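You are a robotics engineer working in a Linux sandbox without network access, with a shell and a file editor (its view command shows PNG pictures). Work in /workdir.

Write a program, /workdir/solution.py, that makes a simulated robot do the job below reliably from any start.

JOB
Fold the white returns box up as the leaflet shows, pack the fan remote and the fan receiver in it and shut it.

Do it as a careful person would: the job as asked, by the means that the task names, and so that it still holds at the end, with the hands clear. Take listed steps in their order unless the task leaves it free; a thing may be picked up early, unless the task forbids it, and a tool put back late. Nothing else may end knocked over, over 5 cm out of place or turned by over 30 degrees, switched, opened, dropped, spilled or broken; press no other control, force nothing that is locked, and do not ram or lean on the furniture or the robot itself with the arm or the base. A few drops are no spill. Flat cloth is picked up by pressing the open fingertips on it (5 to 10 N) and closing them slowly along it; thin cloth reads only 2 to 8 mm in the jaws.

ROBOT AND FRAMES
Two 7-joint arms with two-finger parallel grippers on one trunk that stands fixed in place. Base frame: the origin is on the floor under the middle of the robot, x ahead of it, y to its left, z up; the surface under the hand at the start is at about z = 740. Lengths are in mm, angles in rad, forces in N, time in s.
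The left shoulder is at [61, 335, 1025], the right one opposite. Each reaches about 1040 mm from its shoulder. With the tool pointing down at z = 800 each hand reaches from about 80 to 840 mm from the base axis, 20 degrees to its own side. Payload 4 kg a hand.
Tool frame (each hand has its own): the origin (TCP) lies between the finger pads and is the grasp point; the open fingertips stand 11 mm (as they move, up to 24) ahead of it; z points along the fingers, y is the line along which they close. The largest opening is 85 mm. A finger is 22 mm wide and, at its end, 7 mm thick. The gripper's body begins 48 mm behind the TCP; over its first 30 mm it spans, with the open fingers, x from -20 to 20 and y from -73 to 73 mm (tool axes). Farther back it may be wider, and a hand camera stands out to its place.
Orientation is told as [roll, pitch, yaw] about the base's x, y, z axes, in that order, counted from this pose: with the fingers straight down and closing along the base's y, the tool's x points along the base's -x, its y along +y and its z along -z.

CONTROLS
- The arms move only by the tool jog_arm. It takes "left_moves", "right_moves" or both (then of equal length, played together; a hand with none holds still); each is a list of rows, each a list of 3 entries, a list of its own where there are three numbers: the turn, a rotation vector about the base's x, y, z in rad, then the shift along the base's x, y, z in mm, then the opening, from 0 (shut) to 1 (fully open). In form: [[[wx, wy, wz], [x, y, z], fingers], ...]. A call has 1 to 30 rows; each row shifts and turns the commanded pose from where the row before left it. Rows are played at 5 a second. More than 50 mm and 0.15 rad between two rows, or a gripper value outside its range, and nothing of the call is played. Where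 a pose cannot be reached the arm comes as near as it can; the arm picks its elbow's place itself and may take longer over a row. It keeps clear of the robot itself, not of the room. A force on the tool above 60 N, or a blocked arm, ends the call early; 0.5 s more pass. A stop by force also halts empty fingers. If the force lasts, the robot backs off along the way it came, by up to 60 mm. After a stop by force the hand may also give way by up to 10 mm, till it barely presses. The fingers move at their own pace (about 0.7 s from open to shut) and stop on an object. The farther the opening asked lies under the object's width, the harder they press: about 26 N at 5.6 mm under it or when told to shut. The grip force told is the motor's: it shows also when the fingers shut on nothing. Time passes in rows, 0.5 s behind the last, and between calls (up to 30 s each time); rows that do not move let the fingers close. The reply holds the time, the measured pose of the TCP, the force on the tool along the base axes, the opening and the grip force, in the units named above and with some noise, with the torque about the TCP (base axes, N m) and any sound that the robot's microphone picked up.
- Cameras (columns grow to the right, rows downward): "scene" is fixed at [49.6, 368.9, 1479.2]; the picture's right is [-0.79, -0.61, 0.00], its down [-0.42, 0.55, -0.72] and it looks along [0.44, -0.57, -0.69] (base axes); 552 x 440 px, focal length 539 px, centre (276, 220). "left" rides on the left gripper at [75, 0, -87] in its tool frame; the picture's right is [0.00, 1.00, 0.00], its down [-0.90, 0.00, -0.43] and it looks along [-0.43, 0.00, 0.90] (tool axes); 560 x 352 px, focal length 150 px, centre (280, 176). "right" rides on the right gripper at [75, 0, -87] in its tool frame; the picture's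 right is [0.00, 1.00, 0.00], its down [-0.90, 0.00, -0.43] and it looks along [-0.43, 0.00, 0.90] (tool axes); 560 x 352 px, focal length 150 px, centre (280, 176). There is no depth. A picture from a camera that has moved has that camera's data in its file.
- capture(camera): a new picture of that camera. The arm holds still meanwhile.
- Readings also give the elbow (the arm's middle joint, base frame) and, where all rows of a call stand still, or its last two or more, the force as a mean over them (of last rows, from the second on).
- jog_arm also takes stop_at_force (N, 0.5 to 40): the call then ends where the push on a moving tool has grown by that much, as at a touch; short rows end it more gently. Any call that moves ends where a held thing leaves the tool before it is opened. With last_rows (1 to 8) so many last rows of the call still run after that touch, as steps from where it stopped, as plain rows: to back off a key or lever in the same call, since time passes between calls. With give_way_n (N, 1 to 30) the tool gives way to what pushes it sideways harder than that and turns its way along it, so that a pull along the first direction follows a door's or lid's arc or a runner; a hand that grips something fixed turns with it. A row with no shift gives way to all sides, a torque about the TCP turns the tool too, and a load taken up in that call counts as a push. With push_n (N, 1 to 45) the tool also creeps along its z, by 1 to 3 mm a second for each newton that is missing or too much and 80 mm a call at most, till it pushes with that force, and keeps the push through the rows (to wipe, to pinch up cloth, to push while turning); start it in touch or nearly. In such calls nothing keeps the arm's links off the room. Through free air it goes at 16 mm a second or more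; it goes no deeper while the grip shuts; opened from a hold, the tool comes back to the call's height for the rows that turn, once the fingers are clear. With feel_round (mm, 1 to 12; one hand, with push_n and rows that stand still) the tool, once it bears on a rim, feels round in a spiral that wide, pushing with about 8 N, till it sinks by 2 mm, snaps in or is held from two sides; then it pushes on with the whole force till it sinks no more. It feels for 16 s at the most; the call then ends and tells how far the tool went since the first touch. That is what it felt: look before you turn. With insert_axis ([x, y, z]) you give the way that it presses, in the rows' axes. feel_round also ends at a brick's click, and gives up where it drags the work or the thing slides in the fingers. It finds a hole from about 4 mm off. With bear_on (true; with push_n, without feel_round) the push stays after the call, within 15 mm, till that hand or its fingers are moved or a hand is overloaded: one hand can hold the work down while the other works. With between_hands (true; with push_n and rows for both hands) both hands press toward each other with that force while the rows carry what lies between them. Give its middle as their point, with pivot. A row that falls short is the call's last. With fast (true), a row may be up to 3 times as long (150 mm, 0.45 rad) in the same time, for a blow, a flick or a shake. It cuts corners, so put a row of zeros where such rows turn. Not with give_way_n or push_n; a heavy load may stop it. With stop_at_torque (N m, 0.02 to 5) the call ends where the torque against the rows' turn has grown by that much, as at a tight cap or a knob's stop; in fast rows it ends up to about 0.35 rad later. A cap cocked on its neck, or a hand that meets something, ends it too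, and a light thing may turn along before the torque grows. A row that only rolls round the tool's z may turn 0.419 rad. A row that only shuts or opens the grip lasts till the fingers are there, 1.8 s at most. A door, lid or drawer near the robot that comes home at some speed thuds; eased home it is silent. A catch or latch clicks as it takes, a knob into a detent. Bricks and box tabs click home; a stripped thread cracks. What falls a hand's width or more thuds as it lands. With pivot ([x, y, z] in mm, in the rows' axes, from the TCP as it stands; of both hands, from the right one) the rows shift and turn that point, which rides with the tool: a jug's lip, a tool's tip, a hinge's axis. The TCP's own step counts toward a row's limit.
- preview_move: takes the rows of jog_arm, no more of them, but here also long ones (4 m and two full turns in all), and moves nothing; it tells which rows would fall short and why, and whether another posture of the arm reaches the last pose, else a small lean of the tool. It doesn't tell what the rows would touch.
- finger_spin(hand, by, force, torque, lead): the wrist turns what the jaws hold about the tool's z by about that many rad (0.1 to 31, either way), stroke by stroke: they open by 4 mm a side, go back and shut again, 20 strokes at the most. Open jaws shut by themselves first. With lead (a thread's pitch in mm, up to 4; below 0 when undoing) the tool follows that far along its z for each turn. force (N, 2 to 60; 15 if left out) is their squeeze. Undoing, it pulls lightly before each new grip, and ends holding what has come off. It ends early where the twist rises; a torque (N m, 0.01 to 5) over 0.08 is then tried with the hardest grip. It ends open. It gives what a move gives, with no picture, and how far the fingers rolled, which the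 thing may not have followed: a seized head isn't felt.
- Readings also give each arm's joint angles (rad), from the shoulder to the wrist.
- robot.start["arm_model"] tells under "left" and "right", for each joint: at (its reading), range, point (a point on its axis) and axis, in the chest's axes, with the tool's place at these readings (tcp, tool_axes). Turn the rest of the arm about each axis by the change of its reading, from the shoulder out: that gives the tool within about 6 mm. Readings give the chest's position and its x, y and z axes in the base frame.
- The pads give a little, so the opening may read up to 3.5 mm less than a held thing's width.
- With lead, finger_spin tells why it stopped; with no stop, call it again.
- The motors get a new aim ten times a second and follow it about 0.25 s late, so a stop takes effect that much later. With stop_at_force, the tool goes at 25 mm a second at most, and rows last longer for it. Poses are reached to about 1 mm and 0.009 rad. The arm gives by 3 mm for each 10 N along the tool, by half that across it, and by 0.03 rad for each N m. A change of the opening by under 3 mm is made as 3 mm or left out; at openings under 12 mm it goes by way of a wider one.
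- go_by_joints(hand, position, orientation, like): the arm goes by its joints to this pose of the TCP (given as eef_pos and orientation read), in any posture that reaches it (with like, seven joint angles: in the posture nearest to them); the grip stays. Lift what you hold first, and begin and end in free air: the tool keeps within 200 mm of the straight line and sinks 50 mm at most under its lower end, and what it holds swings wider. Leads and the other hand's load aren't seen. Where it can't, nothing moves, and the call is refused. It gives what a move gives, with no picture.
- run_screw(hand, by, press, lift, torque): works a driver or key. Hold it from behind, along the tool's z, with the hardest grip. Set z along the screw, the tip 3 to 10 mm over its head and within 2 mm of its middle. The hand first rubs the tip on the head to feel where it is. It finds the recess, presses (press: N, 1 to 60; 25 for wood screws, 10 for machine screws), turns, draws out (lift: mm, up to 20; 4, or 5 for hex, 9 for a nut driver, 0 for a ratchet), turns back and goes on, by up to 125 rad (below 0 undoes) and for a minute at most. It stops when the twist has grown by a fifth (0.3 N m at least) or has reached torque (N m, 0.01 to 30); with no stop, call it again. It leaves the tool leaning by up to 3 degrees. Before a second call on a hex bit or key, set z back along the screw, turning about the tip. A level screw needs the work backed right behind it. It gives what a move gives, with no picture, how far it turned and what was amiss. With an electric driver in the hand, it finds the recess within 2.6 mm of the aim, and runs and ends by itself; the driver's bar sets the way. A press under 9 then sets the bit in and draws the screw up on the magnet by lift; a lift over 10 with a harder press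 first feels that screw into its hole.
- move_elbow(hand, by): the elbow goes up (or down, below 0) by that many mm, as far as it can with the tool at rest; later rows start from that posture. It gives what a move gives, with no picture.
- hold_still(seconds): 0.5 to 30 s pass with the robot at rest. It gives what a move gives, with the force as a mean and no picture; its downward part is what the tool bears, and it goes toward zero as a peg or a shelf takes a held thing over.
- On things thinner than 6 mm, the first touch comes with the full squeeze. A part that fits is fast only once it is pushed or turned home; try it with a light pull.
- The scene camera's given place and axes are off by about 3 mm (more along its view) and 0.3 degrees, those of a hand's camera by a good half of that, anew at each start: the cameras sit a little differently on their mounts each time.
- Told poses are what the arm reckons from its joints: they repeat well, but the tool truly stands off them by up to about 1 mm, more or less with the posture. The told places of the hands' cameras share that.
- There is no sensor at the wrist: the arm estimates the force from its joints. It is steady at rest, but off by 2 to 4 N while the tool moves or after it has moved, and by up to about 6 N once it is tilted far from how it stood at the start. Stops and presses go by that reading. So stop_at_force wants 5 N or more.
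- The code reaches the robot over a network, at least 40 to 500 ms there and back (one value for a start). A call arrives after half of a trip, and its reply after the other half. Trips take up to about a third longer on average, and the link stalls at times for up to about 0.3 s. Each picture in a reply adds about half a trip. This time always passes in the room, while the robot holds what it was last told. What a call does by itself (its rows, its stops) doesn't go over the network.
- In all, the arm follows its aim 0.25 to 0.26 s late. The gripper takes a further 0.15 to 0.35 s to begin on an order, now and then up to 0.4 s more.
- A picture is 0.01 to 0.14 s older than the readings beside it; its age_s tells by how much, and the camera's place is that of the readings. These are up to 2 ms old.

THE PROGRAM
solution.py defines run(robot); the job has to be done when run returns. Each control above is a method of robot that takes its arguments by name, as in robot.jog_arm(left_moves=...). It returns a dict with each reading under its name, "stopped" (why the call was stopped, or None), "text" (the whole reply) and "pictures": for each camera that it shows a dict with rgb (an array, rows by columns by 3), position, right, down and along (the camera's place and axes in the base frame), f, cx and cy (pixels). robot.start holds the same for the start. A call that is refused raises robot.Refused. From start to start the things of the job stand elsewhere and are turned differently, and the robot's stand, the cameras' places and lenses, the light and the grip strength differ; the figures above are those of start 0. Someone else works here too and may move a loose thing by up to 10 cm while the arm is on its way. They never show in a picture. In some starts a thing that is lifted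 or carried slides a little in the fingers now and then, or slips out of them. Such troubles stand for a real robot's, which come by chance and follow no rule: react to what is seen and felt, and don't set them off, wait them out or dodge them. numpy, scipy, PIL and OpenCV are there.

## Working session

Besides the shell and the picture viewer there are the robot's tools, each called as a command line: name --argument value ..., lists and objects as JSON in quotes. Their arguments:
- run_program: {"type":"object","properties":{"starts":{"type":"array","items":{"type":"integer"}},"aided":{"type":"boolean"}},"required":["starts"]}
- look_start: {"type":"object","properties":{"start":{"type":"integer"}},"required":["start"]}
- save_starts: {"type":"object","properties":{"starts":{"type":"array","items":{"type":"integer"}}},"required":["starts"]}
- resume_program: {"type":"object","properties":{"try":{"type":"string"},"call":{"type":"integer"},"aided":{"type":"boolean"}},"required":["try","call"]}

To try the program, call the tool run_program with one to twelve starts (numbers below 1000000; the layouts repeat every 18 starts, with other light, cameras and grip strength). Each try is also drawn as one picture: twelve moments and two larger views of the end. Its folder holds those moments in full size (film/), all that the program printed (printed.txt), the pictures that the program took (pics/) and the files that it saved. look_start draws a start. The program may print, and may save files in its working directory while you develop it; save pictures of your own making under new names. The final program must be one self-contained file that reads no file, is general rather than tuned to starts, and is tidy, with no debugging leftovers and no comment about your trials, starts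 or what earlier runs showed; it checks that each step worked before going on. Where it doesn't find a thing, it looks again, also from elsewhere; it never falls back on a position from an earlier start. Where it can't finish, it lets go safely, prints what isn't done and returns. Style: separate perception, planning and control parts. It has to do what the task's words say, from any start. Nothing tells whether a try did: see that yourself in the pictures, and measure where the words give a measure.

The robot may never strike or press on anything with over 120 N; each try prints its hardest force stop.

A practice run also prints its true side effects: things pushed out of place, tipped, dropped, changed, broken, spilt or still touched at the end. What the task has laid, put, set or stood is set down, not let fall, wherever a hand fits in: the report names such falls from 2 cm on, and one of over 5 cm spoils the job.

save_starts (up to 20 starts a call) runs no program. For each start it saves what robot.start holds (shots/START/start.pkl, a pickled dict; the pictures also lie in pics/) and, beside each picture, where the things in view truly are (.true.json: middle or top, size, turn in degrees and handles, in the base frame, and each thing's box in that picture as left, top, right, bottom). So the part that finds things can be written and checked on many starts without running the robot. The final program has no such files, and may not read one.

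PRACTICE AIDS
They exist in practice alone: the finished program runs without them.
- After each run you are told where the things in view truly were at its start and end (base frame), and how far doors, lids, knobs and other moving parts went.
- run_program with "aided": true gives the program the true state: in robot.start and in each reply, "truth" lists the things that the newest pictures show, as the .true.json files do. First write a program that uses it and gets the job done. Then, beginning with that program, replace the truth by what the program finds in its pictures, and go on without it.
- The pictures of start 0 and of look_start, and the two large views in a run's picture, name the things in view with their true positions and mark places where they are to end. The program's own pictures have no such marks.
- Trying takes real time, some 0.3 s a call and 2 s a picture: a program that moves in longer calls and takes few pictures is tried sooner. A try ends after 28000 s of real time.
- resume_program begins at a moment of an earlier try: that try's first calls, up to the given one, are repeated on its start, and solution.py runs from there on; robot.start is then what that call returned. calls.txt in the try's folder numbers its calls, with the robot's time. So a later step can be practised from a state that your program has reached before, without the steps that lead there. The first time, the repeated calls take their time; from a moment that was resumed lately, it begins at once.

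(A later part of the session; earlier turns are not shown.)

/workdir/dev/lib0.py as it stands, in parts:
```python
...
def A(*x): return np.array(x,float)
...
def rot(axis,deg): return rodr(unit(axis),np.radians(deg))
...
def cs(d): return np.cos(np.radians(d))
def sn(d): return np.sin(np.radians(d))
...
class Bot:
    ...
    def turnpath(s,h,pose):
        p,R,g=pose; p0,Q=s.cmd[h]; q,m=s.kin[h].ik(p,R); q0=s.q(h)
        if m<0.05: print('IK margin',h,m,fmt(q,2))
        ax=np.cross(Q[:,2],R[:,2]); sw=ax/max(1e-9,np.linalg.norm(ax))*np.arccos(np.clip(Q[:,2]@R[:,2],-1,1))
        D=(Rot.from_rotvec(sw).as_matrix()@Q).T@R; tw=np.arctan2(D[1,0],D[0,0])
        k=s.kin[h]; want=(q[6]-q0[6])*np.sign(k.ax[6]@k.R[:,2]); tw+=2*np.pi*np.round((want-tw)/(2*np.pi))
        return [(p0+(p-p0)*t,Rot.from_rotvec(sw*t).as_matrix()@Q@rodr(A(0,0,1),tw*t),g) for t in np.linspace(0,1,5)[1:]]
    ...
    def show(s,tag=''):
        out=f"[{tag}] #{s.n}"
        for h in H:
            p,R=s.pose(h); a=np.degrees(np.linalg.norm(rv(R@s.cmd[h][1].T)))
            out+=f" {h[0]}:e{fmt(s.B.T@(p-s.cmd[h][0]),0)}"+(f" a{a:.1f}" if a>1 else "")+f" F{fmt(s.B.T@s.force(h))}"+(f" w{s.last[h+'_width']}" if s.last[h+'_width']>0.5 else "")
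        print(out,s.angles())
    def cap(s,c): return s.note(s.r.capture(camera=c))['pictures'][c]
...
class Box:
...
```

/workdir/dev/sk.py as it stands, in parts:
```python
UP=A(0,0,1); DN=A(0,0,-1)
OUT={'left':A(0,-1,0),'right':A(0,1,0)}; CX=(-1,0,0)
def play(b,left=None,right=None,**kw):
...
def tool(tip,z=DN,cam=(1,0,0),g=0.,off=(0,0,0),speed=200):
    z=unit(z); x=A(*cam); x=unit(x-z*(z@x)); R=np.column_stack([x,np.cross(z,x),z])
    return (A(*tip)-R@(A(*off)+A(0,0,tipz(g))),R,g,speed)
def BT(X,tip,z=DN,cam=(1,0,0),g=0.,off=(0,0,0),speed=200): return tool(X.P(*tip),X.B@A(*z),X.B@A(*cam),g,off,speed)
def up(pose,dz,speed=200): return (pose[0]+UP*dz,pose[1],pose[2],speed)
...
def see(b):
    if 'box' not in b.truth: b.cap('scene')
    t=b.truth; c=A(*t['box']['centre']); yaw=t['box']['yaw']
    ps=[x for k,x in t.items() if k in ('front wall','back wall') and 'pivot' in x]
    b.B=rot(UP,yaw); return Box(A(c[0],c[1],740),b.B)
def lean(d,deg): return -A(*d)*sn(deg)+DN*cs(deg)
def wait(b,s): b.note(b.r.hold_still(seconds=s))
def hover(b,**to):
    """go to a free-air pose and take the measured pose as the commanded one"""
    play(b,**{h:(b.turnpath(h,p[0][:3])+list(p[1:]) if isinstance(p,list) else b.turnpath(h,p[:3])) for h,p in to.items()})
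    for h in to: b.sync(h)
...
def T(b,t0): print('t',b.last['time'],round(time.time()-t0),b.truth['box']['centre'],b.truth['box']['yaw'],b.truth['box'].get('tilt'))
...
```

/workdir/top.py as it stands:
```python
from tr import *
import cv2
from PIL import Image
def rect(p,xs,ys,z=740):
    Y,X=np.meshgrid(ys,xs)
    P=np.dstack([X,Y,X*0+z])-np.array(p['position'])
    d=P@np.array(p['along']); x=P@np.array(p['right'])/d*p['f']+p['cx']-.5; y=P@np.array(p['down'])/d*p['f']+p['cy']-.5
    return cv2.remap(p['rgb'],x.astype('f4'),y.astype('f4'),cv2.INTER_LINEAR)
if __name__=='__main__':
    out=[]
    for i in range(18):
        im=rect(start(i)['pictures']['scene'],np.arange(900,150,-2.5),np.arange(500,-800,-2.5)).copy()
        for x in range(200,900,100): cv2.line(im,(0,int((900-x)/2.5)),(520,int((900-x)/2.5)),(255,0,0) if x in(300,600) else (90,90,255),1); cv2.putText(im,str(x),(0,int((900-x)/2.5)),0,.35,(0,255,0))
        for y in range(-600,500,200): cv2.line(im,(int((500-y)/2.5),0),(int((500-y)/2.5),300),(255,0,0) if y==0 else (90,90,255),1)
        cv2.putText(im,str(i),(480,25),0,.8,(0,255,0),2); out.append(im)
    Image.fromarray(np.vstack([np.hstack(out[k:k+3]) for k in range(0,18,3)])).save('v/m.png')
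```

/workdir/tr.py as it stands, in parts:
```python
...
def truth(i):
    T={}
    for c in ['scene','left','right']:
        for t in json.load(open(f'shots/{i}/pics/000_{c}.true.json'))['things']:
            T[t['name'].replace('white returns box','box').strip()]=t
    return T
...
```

resume_program --try "runs/033_start16" --call 99 --aided true

```text
start 16: the program ran to its end; ended at 306 s after 23 calls; force stops 0; side effects: none; picture: runs/036_start16/film.png
truly, at the start (base frame, mm): white returns box middle [421.0, -76.0, 741.0], turned 164.0 degrees; fan remote middle [515.0, 131.0, 748.0], turned -104.0 degrees; white returns box inside top [421.0, -77.0, 743.0], turned 164.0 degrees; fan receiver middle [423.0, 253.0, 749.0], turned 15.0 degrees; white returns box left side middle [530.0, -108.0, 741.0], turned to -0.0 degrees (shut 90.0, open 0.0); white returns box back wall middle [392.0, -175.0, 741.0], turned to -0.0 degrees (shut 90.0, open 0.0); white returns box front wall middle [450.0, 23.0, 741.0], turned to -0.0 degrees (shut 90.0, open 0.0); white returns box left back ear middle [501.0, -206.0, 741.0], turned to 0.0 degrees (shut 90.0, open 0.0); white returns box left front ear middle [559.0, -9.0, 741.0], turned to -0.0 degrees (shut 90.0, open 0.0); white returns box wall top middle [459.0, 52.0, 741.0], turned to -0.0 degrees (shut 90.0, open 0.0); white returns box right side middle [313.0, -44.0, 741.0], turned to -0.0 degrees (shut 90.0, open 0.0); white returns box inner wall middle [467.0, 80.0, 741.0], turned to -0.0 degrees (shut 90.0, open 0.0); white returns box right back ear middle [284.0, -142.0, 741.0], turned to 0.0 degrees (shut 90.0, open 0.0); white returns box right front ear middle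 [342.0, 54.0, 741.0], turned to -0.0 degrees (shut 90.0, open 0.0); white returns box lid middle [365.0, -269.0, 741.0], turned to -0.0 degrees (shut 90.0, open 0.0); white returns box left lid wing middle [462.0, -301.0, 741.0], turned to 0.0 degrees (shut 90.0, open 0.0)
truly, at the end (base frame, mm): white returns box middle [449.0, -20.0, 742.0], turned 180.0 degrees; fan remote middle [571.0, 290.0, 748.0], turned -90.0 degrees; white returns box inside top [449.0, -22.0, 743.0], turned 180.0 degrees; white returns box lid flap middle [449.0, -79.0, 939.0], turned to 23.1 degrees (shut 90.0, open 0.0); white returns box wall top middle [449.0, 53.0, 795.0], turned to 85.3 degrees (shut 90.0, open 0.0); white returns box front wall middle [449.0, 57.0, 768.0], turned to 89.5 degrees (shut 90.0, open 0.0); white returns box lid middle [448.0, -111.0, 852.0], turned to 53.3 degrees (shut 90.0, open 0.0); white returns box right lid wing middle [367.0, -91.0, 850.0], turned to 91.7 degrees (shut 90.0, open 0.0); white returns box left lid wing middle [531.0, -91.0, 850.0], turned to 89.1 degrees (shut 90.0, open 0.0); white returns box right side middle [362.0, -20.0, 768.0], turned to 89.2 degrees (shut 90.0, open 0.0); white returns box left side middle [536.0, -21.0, 768.0], turned to 89.2 degrees (shut 90.0, open 0.0); white returns box right back ear middle [391.0, -94.0, 768.0], turned to 88.7 degrees (shut 90.0, open 0.0); white returns box left back ear middle [506.0, -95.0, 768.0], turned to 88.3 degrees (shut 90.0, open 0.0); white returns box back wall middle [448.0, -113.0, 762.0], turned to 51.6 degrees (shut 90.0, open 0.0); box leaflet middle [849.0, -189.0, 873.0], turned -85.0 degrees
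truly, parts that move: white returns box left side turns from 90 (shut) to 0 (open) degrees: -0 at the start, -0 to 89.2 on the way, 89.2 at the end; white returns box back wall turns from 90 (shut) to 0 (open) degrees: -0 at the start, -0 to 90.5 on the way, 51.6 at the end; white returns box front wall turns from 90 (shut) to 0 (open) degrees: -0 at the start, -0 to 89.6 on the way, 89.5 at the end; white returns box left back ear turns from 90 (shut) to 0 (open) degrees: 0 at the start, 0 to 90.1 on the way, 88.3 at the end; white returns box left front ear turns from 90 (shut) to 0 (open) degrees: -0 at the start, -0 to 89.6 on the way, 89.6 at the end; white returns box wall top turns from 90 (shut) to 0 (open) degrees: -0 at the start, -0 to 85.4 on the way, 85.3 at the end; white returns box right side turns from 90 (shut) to 0 (open) degrees: -0 at the start, -0 to 89.2 on the way, 89.2 at the end; white returns box inner wall turns from 90 (shut) to 0 (open) degrees: -0 at the start, -0 to 93.9 on the way, 93.9 at the end
[0] #0 l:e(0 0 0) F(-1.9 -2.4 24.1) r:e(0 0 0) F(1.1 -0.5 -1.1) w85.2 BW=21.0 FW=89.5 IW=93.8 LBE=88.1 LLW=89.1 LS=89.1 LF=16.9 RBE=88.7 RLW=91.8 RS=89.1 WT=85.4
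[folded] #3 l:e(-0 -0 15) F(4.6 -12.0 47.4) r:e(-1 0 1) F(-0.4 3.6 -0.2) w40.8 LF=102.6
[released] #4 l:e(-0 -0 15) F(4.5 -11.9 47.3) r:e(-0 1 0) F(0.8 0.0 -2.1) w40.4 LF=50.5
[end] #6 l:e(0 0 0) F(-0.6 0.1 2.2) r:e(-1 -0 -1) F(-0.0 0.4 -2.1) BW=23.4 LID=0.6
t 259.7 54 [448.0, -28.0, 741.0] -180.0 0
[ready] #7 l:e(0 0 0) F(-0.3 -0.4 1.9) r:e(0 0 0) F(1.0 -0.2 -0.3) LFE=89.6
[58] #8 l:e(-0 -0 0) F(-0.7 -0.6 1.6) r:e(1 -1 1) F(1.4 0.8 -1.6) BW=54.7 LID=5.2
[88] #9 l:e(-0 -0 0) F(-0.7 -0.9 1.7) r:e(0 0 1) F(0.7 0.5 -0.2) BW=82.1 LID=9.2
[e55] #10 l:e(-0 -0 0) F(-0.4 -1.5 1.7) r:e(1 0 1) F(0.5 1.4 -0.5) BW=90.5 LBE=90.0 LID=33.1 RBE=90.0
[e45] #11 l:e(-0 -0 0) F(-0.7 -1.2 1.6) r:e(1 0 0) F(3.7 1.4 -1.3) LID=43.4
[e35] #12 l:e(-0 -0 0) F(-0.7 -1.3 1.8) r:e(-0 1 0) F(0.9 -0.4 -0.2) LID=53.5
[e24] #13 l:e(-0 0 -0) F(0.7 -0.3 1.6) r:e(1 1 0) F(0.9 1.5 1.7) LID=64.1
[flap] #14 l:e(-1 -6 -3) F(-0.7 -10.1 1.8) r:e(-0 3 6) F(5.0 9.1 10.6) LID=59.0 LF=78.3
[e14] #15 l:e(-1 -11 -5) F(-1.2 -18.2 -1.0) r:e(-0 7 17) a1.3 F(9.7 16.7 33.3) LID=61.4 LF=71.2
[left off] #16 l:e(0 -1 0) F(0.7 -1.4 1.6) r:e(1 1 0) F(-0.1 -0.6 0.4) LID=77.6 LF=30.4
[e6] #17 l:e(0 -0 -0) F(0.5 -1.2 1.8) r:e(1 1 3) F(4.1 1.7 6.1) LID=86.5 LF=28.5
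[e0] #18 l:e(0 -0 -0) F(0.6 -1.3 1.7) r:e(1 1 10) F(5.1 3.6 20.6) LID=87.9 LF=7.1
[held] #19 l:e(0 -0 -0) F(0.5 -1.4 1.8) r:e(1 1 10) F(4.7 3.0 20.3) LF=6.4
[off] #20 l:e(-0 -0 -0) F(0.6 -1.2 1.8) r:e(0 1 1) F(0.6 -1.0 -2.1) LBE=88.3 LID=53.3 LF=23.1 RBE=88.7
[end] #21 l:e(-0 -0 -0) F(0.7 -1.3 1.9) r:e(0 0 0) F(0.6 -1.0 -2.1) 
[later] #22 l:e(-0 -0 -0) F(0.4 -1.2 1.9) r:e(0 0 0) F(0.7 -1.0 -2.0) 
t 306.1 244 [449.0, -20.0, 742.0] 180.0 0
```

```bash
cd /workdir; cat >> dev/sk.py <<'EOF'
def tuck(b,X):
    Rr=lambda v,z,t,speed=120: BT(X,(0,v,z),lean((0,1,0),t),OUT['right'],off=(-11,0,0),speed=speed)
    L=lambda v,z,t=18,speed=120: BT(X,(0,v,z),lean((0,-1,0),t),OUT['left'],off=(-11,0,0),speed=speed)
    lid=lambda e,speed=80,r=85: Rr(76.5-r*cs(e)+1.5*sn(e),54.8+r*sn(e)+1.5*cs(e),25,speed)
    def flap(e,f,r=32,speed=50): return L(76.5-143.2*cs(e)-r*cs(f-e)-1.5*sn(f-e),54.8+143.2*sn(e)-r*sn(f-e)+1.5*cs(f-e),speed=speed)
    play(b,left=[L(-125,35),L(-125,135),flap(27,25,36,120)],right=[lid(35),lid(35),lid(27)]); b.show('e27')
    play(b,left=[flap(27,f) for f in (45,65,80)]); b.show('f80')
    play(b,left=[flap(27,f) for f in (95,112)]); b.show('f112')
    play(b,left=[flap(20,110),L(-62,64,speed=40)],right=[lid(20,40),lid(13,40)]); b.show('e13')
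    play(b,left=[L(-100,68),L(-130,120)]); b.show('left off')
    for e in (6,0):
        play(b,right=lid(e,40)); b.show(f'e{e}')
    wait(b,8); b.show('held')
    play(b,right=[lid(5,30),lid(25,60),Rr(10,160,25),Rr(100,260,25)]); b.show('off')
    wait(b,10); b.show('later')
EOF
cat > dev/e20.py <<'EOF'
def run(robot):
    b=Bot(robot); X=Box(A(448,-28,740),rot(UP,180)); b.B=X.B; t0=time.time(); b.show('0')
    tuck(b,X); T(b,t0); b.cap('left')
EOF
cat dev/lib0.py dev/sk.py dev/e20.py > solution.py
```

```text
(no output)
```

resume_program --try "runs/036_start16" --call 111 --aided true

```text
start 16: the program ran to its end; ended at 305 s after 11 calls; force stops 0; side effects: none; picture: runs/037_start16/film.png
truly, at the start (base frame, mm): white returns box middle [421.0, -76.0, 741.0], turned 164.0 degrees; fan remote middle [515.0, 131.0, 748.0], turned -104.0 degrees; white returns box inside top [421.0, -77.0, 743.0], turned 164.0 degrees; fan receiver middle [423.0, 253.0, 749.0], turned 15.0 degrees; white returns box left side middle [530.0, -108.0, 741.0], turned to -0.0 degrees (shut 90.0, open 0.0); white returns box back wall middle [392.0, -175.0, 741.0], turned to -0.0 degrees (shut 90.0, open 0.0); white returns box front wall middle [450.0, 23.0, 741.0], turned to -0.0 degrees (shut 90.0, open 0.0); white returns box left back ear middle [501.0, -206.0, 741.0], turned to 0.0 degrees (shut 90.0, open 0.0); white returns box left front ear middle [559.0, -9.0, 741.0], turned to -0.0 degrees (shut 90.0, open 0.0); white returns box wall top middle [459.0, 52.0, 741.0], turned to -0.0 degrees (shut 90.0, open 0.0); white returns box right side middle [313.0, -44.0, 741.0], turned to -0.0 degrees (shut 90.0, open 0.0); white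 returns box inner wall middle [467.0, 80.0, 741.0], turned to -0.0 degrees (shut 90.0, open 0.0); white returns box right back ear middle [284.0, -142.0, 741.0], turned to 0.0 degrees (shut 90.0, open 0.0); white returns box right front ear middle [342.0, 54.0, 741.0], turned to -0.0 degrees (shut 90.0, open 0.0); white returns box lid middle [365.0, -269.0, 741.0], turned to -0.0 degrees (shut 90.0, open 0.0); white returns box left lid wing middle [462.0, -301.0, 741.0], turned to 0.0 degrees (shut 90.0, open 0.0)
truly, at the end (base frame, mm): white returns box middle [447.0, -49.0, 742.0], turned 180.0 degrees; fan remote middle [571.0, 290.0, 748.0], turned -90.0 degrees; white returns box inside top [447.0, -51.0, 743.0], turned 180.0 degrees; fan receiver middle [420.0, 290.0, 749.0], turned 90.0 degrees; white returns box lid flap middle [447.0, -108.0, 939.0], turned to 22.4 degrees (shut 90.0, open 0.0); white returns box wall top middle [447.0, 24.0, 795.0], turned to 85.4 degrees (shut 90.0, open 0.0); white returns box front wall middle [447.0, 28.0, 768.0], turned to 89.5 degrees (shut 90.0, open 0.0); white returns box lid middle [447.0, -140.0, 852.0], turned to 53.5 degrees (shut 90.0, open 0.0); white returns box left lid wing middle [530.0, -119.0, 850.0], turned to 89.1 degrees (shut 90.0, open 0.0); white returns box right lid wing middle [366.0, -119.0, 850.0], turned to 91.7 degrees (shut 90.0, open 0.0); white returns box left side middle [534.0, -49.0, 768.0], turned to 89.2 degrees (shut 90.0, open 0.0); white returns box right side middle [360.0, -49.0, 768.0], turned to 89.2 degrees (shut 90.0, open 0.0); white returns box back wall middle [447.0, -142.0, 762.0], turned to 51.7 degrees (shut 90.0, open 0.0); white returns box left back ear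 middle [505.0, -123.0, 768.0], turned to 88.3 degrees (shut 90.0, open 0.0); white returns box right back ear middle [390.0, -123.0, 768.0], turned to 88.6 degrees (shut 90.0, open 0.0); box leaflet middle [849.0, -189.0, 873.0], turned -85.0 degrees
truly, parts that move: white returns box left side turns from 90 (shut) to 0 (open) degrees: -0 at the start, -0 to 89.2 on the way, 89.2 at the end; white returns box back wall turns from 90 (shut) to 0 (open) degrees: -0 at the start, -0 to 90.5 on the way, 51.7 at the end; white returns box front wall turns from 90 (shut) to 0 (open) degrees: -0 at the start, -0 to 89.6 on the way, 89.5 at the end; white returns box left back ear turns from 90 (shut) to 0 (open) degrees: 0 at the start, 0 to 90.1 on the way, 88.3 at the end; white returns box left front ear turns from 90 (shut) to 0 (open) degrees: -0 at the start, -0 to -0 on the way, -0 at the end; white returns box wall top turns from 90 (shut) to 0 (open) degrees: -0 at the start, -0 to 85.4 on the way, 85.4 at the end; white returns box right side turns from 90 (shut) to 0 (open) degrees: -0 at the start, -0 to 89.2 on the way, 89.2 at the end; white returns box inner wall turns from 90 (shut) to 0 (open) degrees: -0 at the start, -0 to -0 on the way, -0 at the end
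[0] #0 l:e(0 0 0) F(-0.7 -1.3 1.8) r:e(0 0 0) F(0.9 -0.4 -0.2) BW=90.5 FW=89.5 LBE=90.0 LLW=89.1 LS=89.1 LID=53.5 LF=50.5 RBE=90.0 RLW=91.8 RS=89.1 WT=85.4
[e27] #1 l:e(0 1 0) F(0.3 -0.3 1.8) r:e(1 -0 0) F(0.4 -1.1 0.7) LID=60.8
[f80] #2 l:e(0 -0 0) F(0.8 -1.2 1.0) r:e(1 -0 0) F(0.4 -1.0 -0.6) LID=65.0 LF=61.2
[f112] #3 l:e(-0 0 -0) F(0.7 -2.0 1.2) r:e(1 -0 0) F(0.4 -0.2 0.0) LID=68.6 LF=63.2
[e13] #4 l:e(0 1 0) F(0.5 -0.5 1.3) r:e(1 -0 0) F(0.6 -0.6 0.0) LID=82.4 LF=51.1
[left off] #5 l:e(-0 -0 0) F(1.2 -0.6 1.7) r:e(1 -0 1) F(1.2 -0.7 0.2) 
[e6] #6 l:e(-0 0 0) F(1.0 -0.5 1.4) r:e(0 1 4) F(3.4 3.3 8.2) LID=86.5 LF=27.8
[e0] #7 l:e(0 0 0) F(1.0 -0.6 1.4) r:e(0 1 10) F(6.1 6.2 19.9) LID=88.0 LF=5.7
[held] #8 l:e(0 0 0) F(1.1 -0.7 1.6) r:e(0 1 10) F(5.8 5.9 19.7) LF=5.1
[off] #9 l:e(-0 0 -0) F(1.2 -0.2 1.6) r:e(0 -0 0) F(0.2 -0.3 -1.1) BW=51.7 LBE=88.3 LID=53.5 LF=22.4 RBE=88.6
[later] #10 l:e(-0 0 -0) F(0.9 -0.3 1.7) r:e(0 -1 0) F(0.4 -0.3 -0.9) 
t 304.6 111 [447.0, -49.0, 742.0] 180.0 0
```

```bash
cd /workdir; cat >> dev/sk.py <<'EOF'
def pack(b,X,name,width,u,v,uh):
    t=b.truth[name]; c=A(*t['centre']); a=t['yaw']+90; a=(a+90)%180-90; d=A(cs(a),sn(a),0); c=c+d*(u-uh)
    g=(width-8)/85; go=(width+24)/85; gr=(width+6)/85
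    G=lambda p,g:(p[0],p[1],g,p[3])
    at=tool((c[0],c[1],746),cam=d,g=g); end=BT(X,(uh,v,9),DN,CX,g=g)
    play(b,left=b.turnpath('left',G(up(at,90),go)[:3])+[G(up(at,0,120),go),at,at,at]); b.show('grip')
    play(b,left=[up(at,20,80),up(at,70,150)]); wait(b,1); b.show('lifted')
    play(b,left=b.turnpath('left',up(end,67)[:3])+[up(end,15,100),up(end,0,40)]); b.show('down')
    play(b,left=[G(end,gr),G(end,gr),G(end,gr),G(up(end,25,60),gr),G(up(end,100),gr)]); b.show('up')
    print(X.B.T@(A(*b.truth[name]['centre'])-X.o),b.truth[name]['yaw'],b.truth[name]['tilt'])
def close2(b,X,hold_s=8):
    def V(v,z,t,w=85,speed=120): return BT(X,(0,v,z),lean((0,1,0),t),CX,g=w/85,off=(0,-w/2,0),speed=speed)
    wall=lambda R,a,w=85,t=47: V(76.5+R*cs(a)+7*sn(a),1.5+R*sn(a)-7*cs(a),t,w)
    def lid(e,speed=80):
        r=np.interp(e,(0,13,27,42),(81.5,79.5,77,74.5)); t=min(50,e+7.5); n=1.5+7.5*max(0,sn(e-t))
        return V(76.5-r*cs(e)+n*sn(e),54.8+r*sn(e)+n*cs(e),t,speed=speed)
    L=lambda v,z,t=18,speed=120: BT(X,(0,v,z),lean((0,-1,0),t),OUT['left'],off=(-11,0,0),speed=speed)
    def flap(e,f,r=32,speed=50): return L(76.5-143.2*cs(e)-r*cs(f-e)-1.5*sn(f-e),54.8+143.2*sn(e)-r*sn(f-e)+1.5*cs(f-e),speed=speed)
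    hover(b,left=[L(-95,110),L(-95,30),L(-79,30,speed=60)],right=[V(330,130,45,30),V(310,32,45,30)]); b.show('ready')
    play(b,right=[V(258,32,45,30),wall(180,17,30),wall(175,28,30),wall(165,42),wall(150,58)]); b.show('58')
    play(b,right=[wall(138,75),lid(90),lid(70),lid(55)]); b.show('e55')
    play(b,right=[lid(42),lid(35)]); b.show('e35')
    play(b,left=[L(-125,35),L(-125,135),flap(27,25,36,120)],right=[lid(35),lid(35),lid(27)]); b.show('e27')
    play(b,left=[flap(27,f) for f in (45,65,80)]); b.show('f80')
    play(b,left=[flap(27,f) for f in (95,112)]); b.show('f112')
    play(b,left=[flap(20,110),L(-62,64,speed=40)],right=[lid(20,40),lid(13,40)]); b.show('e13')
    play(b,left=[L(-100,68),L(-130,120)]); b.show('left off')
    for e in (6,0,-3):
        play(b,right=lid(e,40)); b.show(f'e{e}')
    wait(b,hold_s); b.show('held')
    p,R=b.cmd['right']; play(b,right=[(p+X.B@A(0,8,15),R,1.,30),(p+X.B@A(0,60,60),R,1.,60),(p+X.B@A(0,120,200),R,1.,200)]); b.show('off')
    wait(b,10); b.show('later')
EOF
cat > dev/e21.py <<'EOF'
def run(robot):
    b=Bot(robot); X=see(b); t0=time.time(); b.show('0')
    play(b,left=b.turnpath('left',tool((480,250,900))[:3])); b.cap('left')
    pack(b,X,'fan receiver',50,25,40,3); pack(b,X,'fan remote',45,-15,-14,-45); T(b,t0); b.cap('left'); X=see(b)
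    close2(b,X); T(b,t0); b.cap('left')
EOF
cat dev/lib0.py dev/sk.py dev/e21.py > solution.py; grep 259.7 runs/036_start16/calls.txt
```

```text
105 259.7 s jog_arm
```

resume_program --try "runs/036_start16" --call 105 --aided true

```text
start 16: the program ran to its end; ended at 336 s after 29 calls; force stops 0; side effects: none; picture: runs/038_start16/film.png
truly, at the start (base frame, mm): white returns box middle [421.0, -76.0, 741.0], turned 164.0 degrees; fan remote middle [515.0, 131.0, 748.0], turned -104.0 degrees; white returns box inside top [421.0, -77.0, 743.0], turned 164.0 degrees; fan receiver middle [423.0, 253.0, 749.0], turned 15.0 degrees; white returns box left side middle [530.0, -108.0, 741.0], turned to -0.0 degrees (shut 90.0, open 0.0); white returns box back wall middle [392.0, -175.0, 741.0], turned to -0.0 degrees (shut 90.0, open 0.0); white returns box front wall middle [450.0, 23.0, 741.0], turned to -0.0 degrees (shut 90.0, open 0.0); white returns box left back ear middle [501.0, -206.0, 741.0], turned to 0.0 degrees (shut 90.0, open 0.0); white returns box left front ear middle [559.0, -9.0, 741.0], turned to -0.0 degrees (shut 90.0, open 0.0); white returns box wall top middle [459.0, 52.0, 741.0], turned to -0.0 degrees (shut 90.0, open 0.0); white returns box right side middle [313.0, -44.0, 741.0], turned to -0.0 degrees (shut 90.0, open 0.0); white returns box inner wall middle [467.0, 80.0, 741.0], turned to -0.0 degrees (shut 90.0, open 0.0); white returns box right back ear middle [284.0, -142.0, 741.0], turned to 0.0 degrees (shut 90.0, open 0.0); white returns box right front ear middle [342.0, 54.0, 741.0], turned to -0.0 degrees (shut 90.0, open 0.0); white returns box lid middle [365.0, -269.0, 741.0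], turned to -0.0 degrees (shut 90.0, open 0.0); white returns box left lid wing middle [462.0, -301.0, 741.0], turned to 0.0 degrees (shut 90.0, open 0.0)
truly, at the end (base frame, mm): white returns box wall top middle [447.0, 48.0, 795.0], turned to 85.4 degrees (shut 90.0, open 0.0); white returns box front wall middle [447.0, 51.0, 768.0], turned to 89.5 degrees (shut 90.0, open 0.0); white returns box inner wall middle [447.0, 44.0, 769.0], turned to 93.8 degrees (shut 90.0, open 0.0); white returns box lid flap middle [447.0, 40.0, 767.0], turned to 85.5 degrees (shut 90.0, open 0.0); white returns box lid middle [448.0, -33.0, 792.0], turned to 94.2 degrees (shut 90.0, open 0.0); white returns box left side middle [534.0, -25.0, 768.0], turned to 89.6 degrees (shut 90.0, open 0.0); white returns box right lid wing middle [366.0, -30.0, 772.0], turned to 91.1 degrees (shut 90.0, open 0.0); white returns box right side middle [361.0, -26.0, 768.0], turned to 89.6 degrees (shut 90.0, open 0.0); white returns box back wall middle [448.0, -103.0, 768.0], turned to 87.8 degrees (shut 90.0, open 0.0); box leaflet middle [849.0, -189.0, 873.0], turned -85.0 degrees
truly, parts that move: white returns box left side turns from 90 (shut) to 0 (open) degrees: -0 at the start, -0 to 89.6 on the way, 89.6 at the end; white returns box back wall turns from 90 (shut) to 0 (open) degrees: -0 at the start, -0 to 90.5 on the way, 87.8 at the end; white returns box front wall turns from 90 (shut) to 0 (open) degrees: -0 at the start, -0 to 89.5 on the way, 89.5 at the end; white returns box left back ear turns from 90 (shut) to 0 (open) degrees: 0 at the start, 0 to 90.1 on the way, 89.5 at the end; white returns box left front ear turns from 90 (shut) to 0 (open) degrees: -0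 at the start, -0 to -0 on the way, -0 at the end; white returns box wall top turns from 90 (shut) to 0 (open) degrees: -0 at the start, -0 to 85.4 on the way, 85.4 at the end; white returns box right side turns from 90 (shut) to 0 (open) degrees: -0 at the start, -0 to 89.6 on the way, 89.6 at the end; white returns box inner wall turns from 90 (shut) to 0 (open) degrees: -0 at the start, -0 to 93.8 on the way, 93.8 at the end
[0] #0 l:e(0 0 0) F(-0.6 0.1 2.2) r:e(0 0 0) F(0.0 0.4 -2.1) BW=23.4 FW=89.5 LBE=88.1 LLW=89.1 LS=89.1 LID=0.6 LF=50.5 RBE=88.7 RLW=91.8 RS=89.1 WT=85.4
[grip] #3 l:e(-1 0 0) F(0.1 0.1 2.8) w49.9 r:e(0 0 0) F(1.6 0.9 -1.8) 
[lifted] #5 l:e(-1 1 0) F(-1.1 1.3 -1.2) w49.9 r:e(0 0 0) F(1.1 0.7 -2.3) 
[down] #6 l:e(-0 -0 1) F(-1.7 -0.3 0.7) w49.9 r:e(0 0 0) F(1.0 0.7 -2.3) 
[up] #7 l:e(0 0 1) F(-0.3 0.0 1.0) w56.4 r:e(0 0 0) F(1.1 0.7 -2.4) 
[26. 40. 12.] 90.0 0
[grip] #8 l:e(-0 1 1) F(-1.1 0.8 -0.2) w45.1 r:e(0 0 0) F(1.5 -0.1 -2.1) 
[lifted] #10 l:e(-0 0 2) F(0.4 -0.1 0.9) w45.1 r:e(0 0 0) F(1.4 -0.0 -2.1) 
[down] #11 l:e(-0 0 1) F(-0.3 0.5 -0.8) w44.9 r:e(0 0 0) F(1.4 -0.0 -2.1) 
[up] #12 l:e(0 0 2) F(-0.2 0.2 -0.3) w51.1 r:e(0 0 0) F(0.8 0.4 -2.7) 
[-15. -14.  11.] -90.0 0
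t 292.3 91 [448.0, -28.0, 741.0] -180.0 0
[ready] #14 l:e(0 0 0) F(1.1 0.1 0.6) r:e(0 0 0) F(1.2 -1.9 -0.5) w30.0 IW=93.8
[58] #15 l:e(-0 -0 0) F(1.0 -0.2 0.4) r:e(1 -0 1) F(1.9 -0.6 -3.2) w85.2 BW=55.9 LID=5.6
[e55] #16 l:e(-0 -0 0) F(1.0 -1.5 0.7) r:e(1 -0 0) F(0.8 2.2 -0.1) w85.6 BW=90.5 LBE=90.1 LID=32.8 RBE=90.1
[e35] #17 l:e(-0 -2 -0) F(1.8 -6.6 0.4) r:e(0 1 4) F(4.1 5.8 5.5) w86.8 BW=87.0 LBE=89.4 LID=53.4 LF=36.4 RBE=89.4
[e27] #18 l:e(-0 0 0) F(-0.1 -0.7 3.5) r:e(1 -0 0) F(2.0 0.7 -1.4) w85.2 BW=90.5 LBE=90.0 LID=58.8 LF=43.4 RBE=90.0
[f80] #19 l:e(-0 0 1) F(-0.6 -2.3 3.3) r:e(1 -0 -0) F(1.9 0.3 -2.6) w85.2 BW=84.7 LBE=89.2 LID=68.7 LF=74.2 RBE=89.2
[f112] #20 l:e(-0 -1 1) F(-0.2 -3.9 2.6) r:e(1 0 0) F(2.1 2.0 -2.4) w85.2 LF=104.3
[e13] #21 l:e(0 -0 -1) F(-0.1 -2.9 2.6) r:e(1 -0 2) F(3.5 2.2 3.5) w86.0 BW=86.4 LID=78.4 LF=102.1
[left off] #22 l:e(-0 0 1) F(0.5 0.2 0.4) r:e(0 -0 1) F(3.1 1.1 2.1) w85.6 LID=79.1 LF=93.5
[e6] #23 l:e(-0 1 0) F(0.5 0.3 0.7) r:e(1 -1 1) F(2.0 0.5 2.0) w85.2 BW=87.0 LID=85.6 LF=92.0 RLW=91.2
[e0] #24 l:e(-0 1 0) F(0.7 0.1 0.5) r:e(1 -1 1) F(1.3 1.5 1.2) w85.2 BW=87.7 LID=91.1 LF=88.5
[e-3] #25 l:e(-0 1 0) F(0.8 0.1 0.6) r:e(0 -1 1) F(1.7 -0.1 1.5) w85.2 LID=93.6 LF=86.2
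[held] #26 l:e(-0 1 0) F(0.8 -0.0 0.6) r:e(0 -1 0) F(1.2 -0.1 0.3) w85.2 LID=94.2 LF=85.6
[off] #27 l:e(-0 0 0) F(0.7 0.2 0.5) r:e(1 0 1) F(0.8 -0.2 -0.4) w85.2 
[later] #28 l:e(-0 1 0) F(0.7 0.2 0.4) r:e(1 -0 0) F(1.6 -0.1 -0.5) w85.2 
t 336.1 261 [448.0, -26.0, 741.0] -180.0 0
```

```bash
cd /workdir
cat tr.py; python3 top.py; python3 - <<'EOF'
import sys; sys.path.insert(0,'/workdir')
from tr import *
for i in range(18):
    t=truth(i)
    f=lambda k: (t[k]['centre'][:2],t[k]['yaw']) if k in t else None
    print(i,[f(k) for k in t if k in('box','white returns box','fan remote','fan receiver','box leaflet')], [k for k in t if 'box' not in k and 'fan' not in k and 'wall' not in k and 'ear' not in k and 'side' not in k and 'lid' not in k])
EOF
```

```text
import json,pickle,numpy as np
def truth(i):
    T={}
    for c in ['scene','left','right']:
        for t in json.load(open(f'shots/{i}/pics/000_{c}.true.json'))['things']:
            T[t['name'].replace('white returns box','box').strip()]=t
    return T
def start(i): return pickle.load(open(f'shots/{i}/start.pkl','rb'))
if __name__=='__main__':
    for i in range(18):
        T=truth(i); s=start(i)
        b=T['box']
        print(i,b['centre'],b['size'],b['yaw'],b['foot_top_z'],'in',T['box inside']['size'],'rem',T['fan remote']['centre'],T['fan remote']['size'],T['fan remote']['yaw'],'rec',T['fan receiver']['centre'],T['fan receiver']['size'],T['fan receiver']['yaw'], s['chest position'], [k for k in T if not k.startswith('box') and not k.startswith('fan')])
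    from collections import defaultdict
    D=defaultdict(list)
    for i in range(18):
        T=truth(i); b=T['box']; c=np.array(b['centre'][:2])
        d=np.array(T['box lid flap']['centre'][:2])-np.array(T['box inner wall']['centre'][:2]); v=d/np.linalg.norm(d); u=np.array([v[1],-v[0]])
        for k,t in T.items():
            if not k.startswith('box '): continue
            for f in ['centre','pivot','top','handles']:
                if f in t:
                    p=np.array(t[f]).reshape(-1)[:2]-c
                    D[k,f].append([p@u,p@v])
    for k,v in D.items():
        print(k,np.mean(v,0).round(1),np.std(v,0).round(1))
0 [([525.0, -221.0], 139.0), ([618.0, 20.0], 68.0), ([406.0, 103.0], 107.0)] []
1 [([533.0, -245.0], 145.0), ([580.0, 7.0], -75.0), ([406.0, 124.0], -164.0)] []
2 [([410.0, -247.0], 179.0), ([614.0, 37.0], 13.0), ([355.0, 59.0], 24.0), ([730.0, -401.0], -96.0)] []
3 [([376.0, -408.0], -160.0), ([459.0, -65.0], 89.0), ([577.0, 137.0], 109.0), ([720.0, -309.0], -86.0)] []
4 [([409.0, -276.0], -158.0), ([477.0, -4.0], -112.0), ([595.0, 105.0], -131.0), ([722.0, -387.0], -73.0)] []
5 [([447.0, -110.0], -152.0), ([395.0, 141.0], 152.0), ([625.0, 156.0], -103.0)] []
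6 [([385.0, -211.0], -174.0), ([295.0, 85.0], 86.0), ([345.0, 279.0], -31.0), ([727.0, -239.0], -88.0)] []
7 [([500.0, -250.0], 169.0), ([578.0, 10.0], 62.0), ([631.0, 224.0], -33.0)] []
8 [([587.0, -195.0], 155.0), ([725.0, 81.0], -100.0), ([533.0, 199.0], -32.0)] []
9 [([370.0, -334.0], 166.0), ([480.0, -44.0], -92.0), ([433.0, 189.0], 129.0), ([739.0, -332.0], -87.0)] []
10 [([480.0, -197.0], 142.0), ([516.0, 171.0], 85.0), ([342.0, 135.0], 45.0)] []
11 [([447.0, -336.0], 179.0), ([427.0, -88.0], -52.0), ([623.0, -18.0], -42.0), ([825.0, -375.0], -87.0)] []
12 [([418.0, -148.0], -167.0), ([609.0, 110.0], 41.0), ([408.0, 244.0], -124.0), ([736.0, -259.0], -106.0)] []
13 [([430.0, -179.0], -171.0), ([478.0, 55.0], -88.0), ([676.0, 151.0], -62.0), ([775.0, -159.0], -105.0)] []
14 [([397.0, -150.0], 150.0), ([424.0, 126.0], 82.0), ([392.0, 251.0], 134.0), ([717.0, -151.0], -75.0)] []
15 [([444.0, -216.0], 169.0), ([494.0, 137.0], -179.0), ([610.0, 168.0], 23.0), ([744.0, -220.0], -78.0)] []
16 [([421.0, -76.0], 164.0), ([515.0, 131.0], -104.0), ([423.0, 253.0], 15.0)] []
17 [([487.0, -76.0], 122.0), ([471.0, 224.0], 179.0), ([586.0, 247.0], -79.0)] []
```

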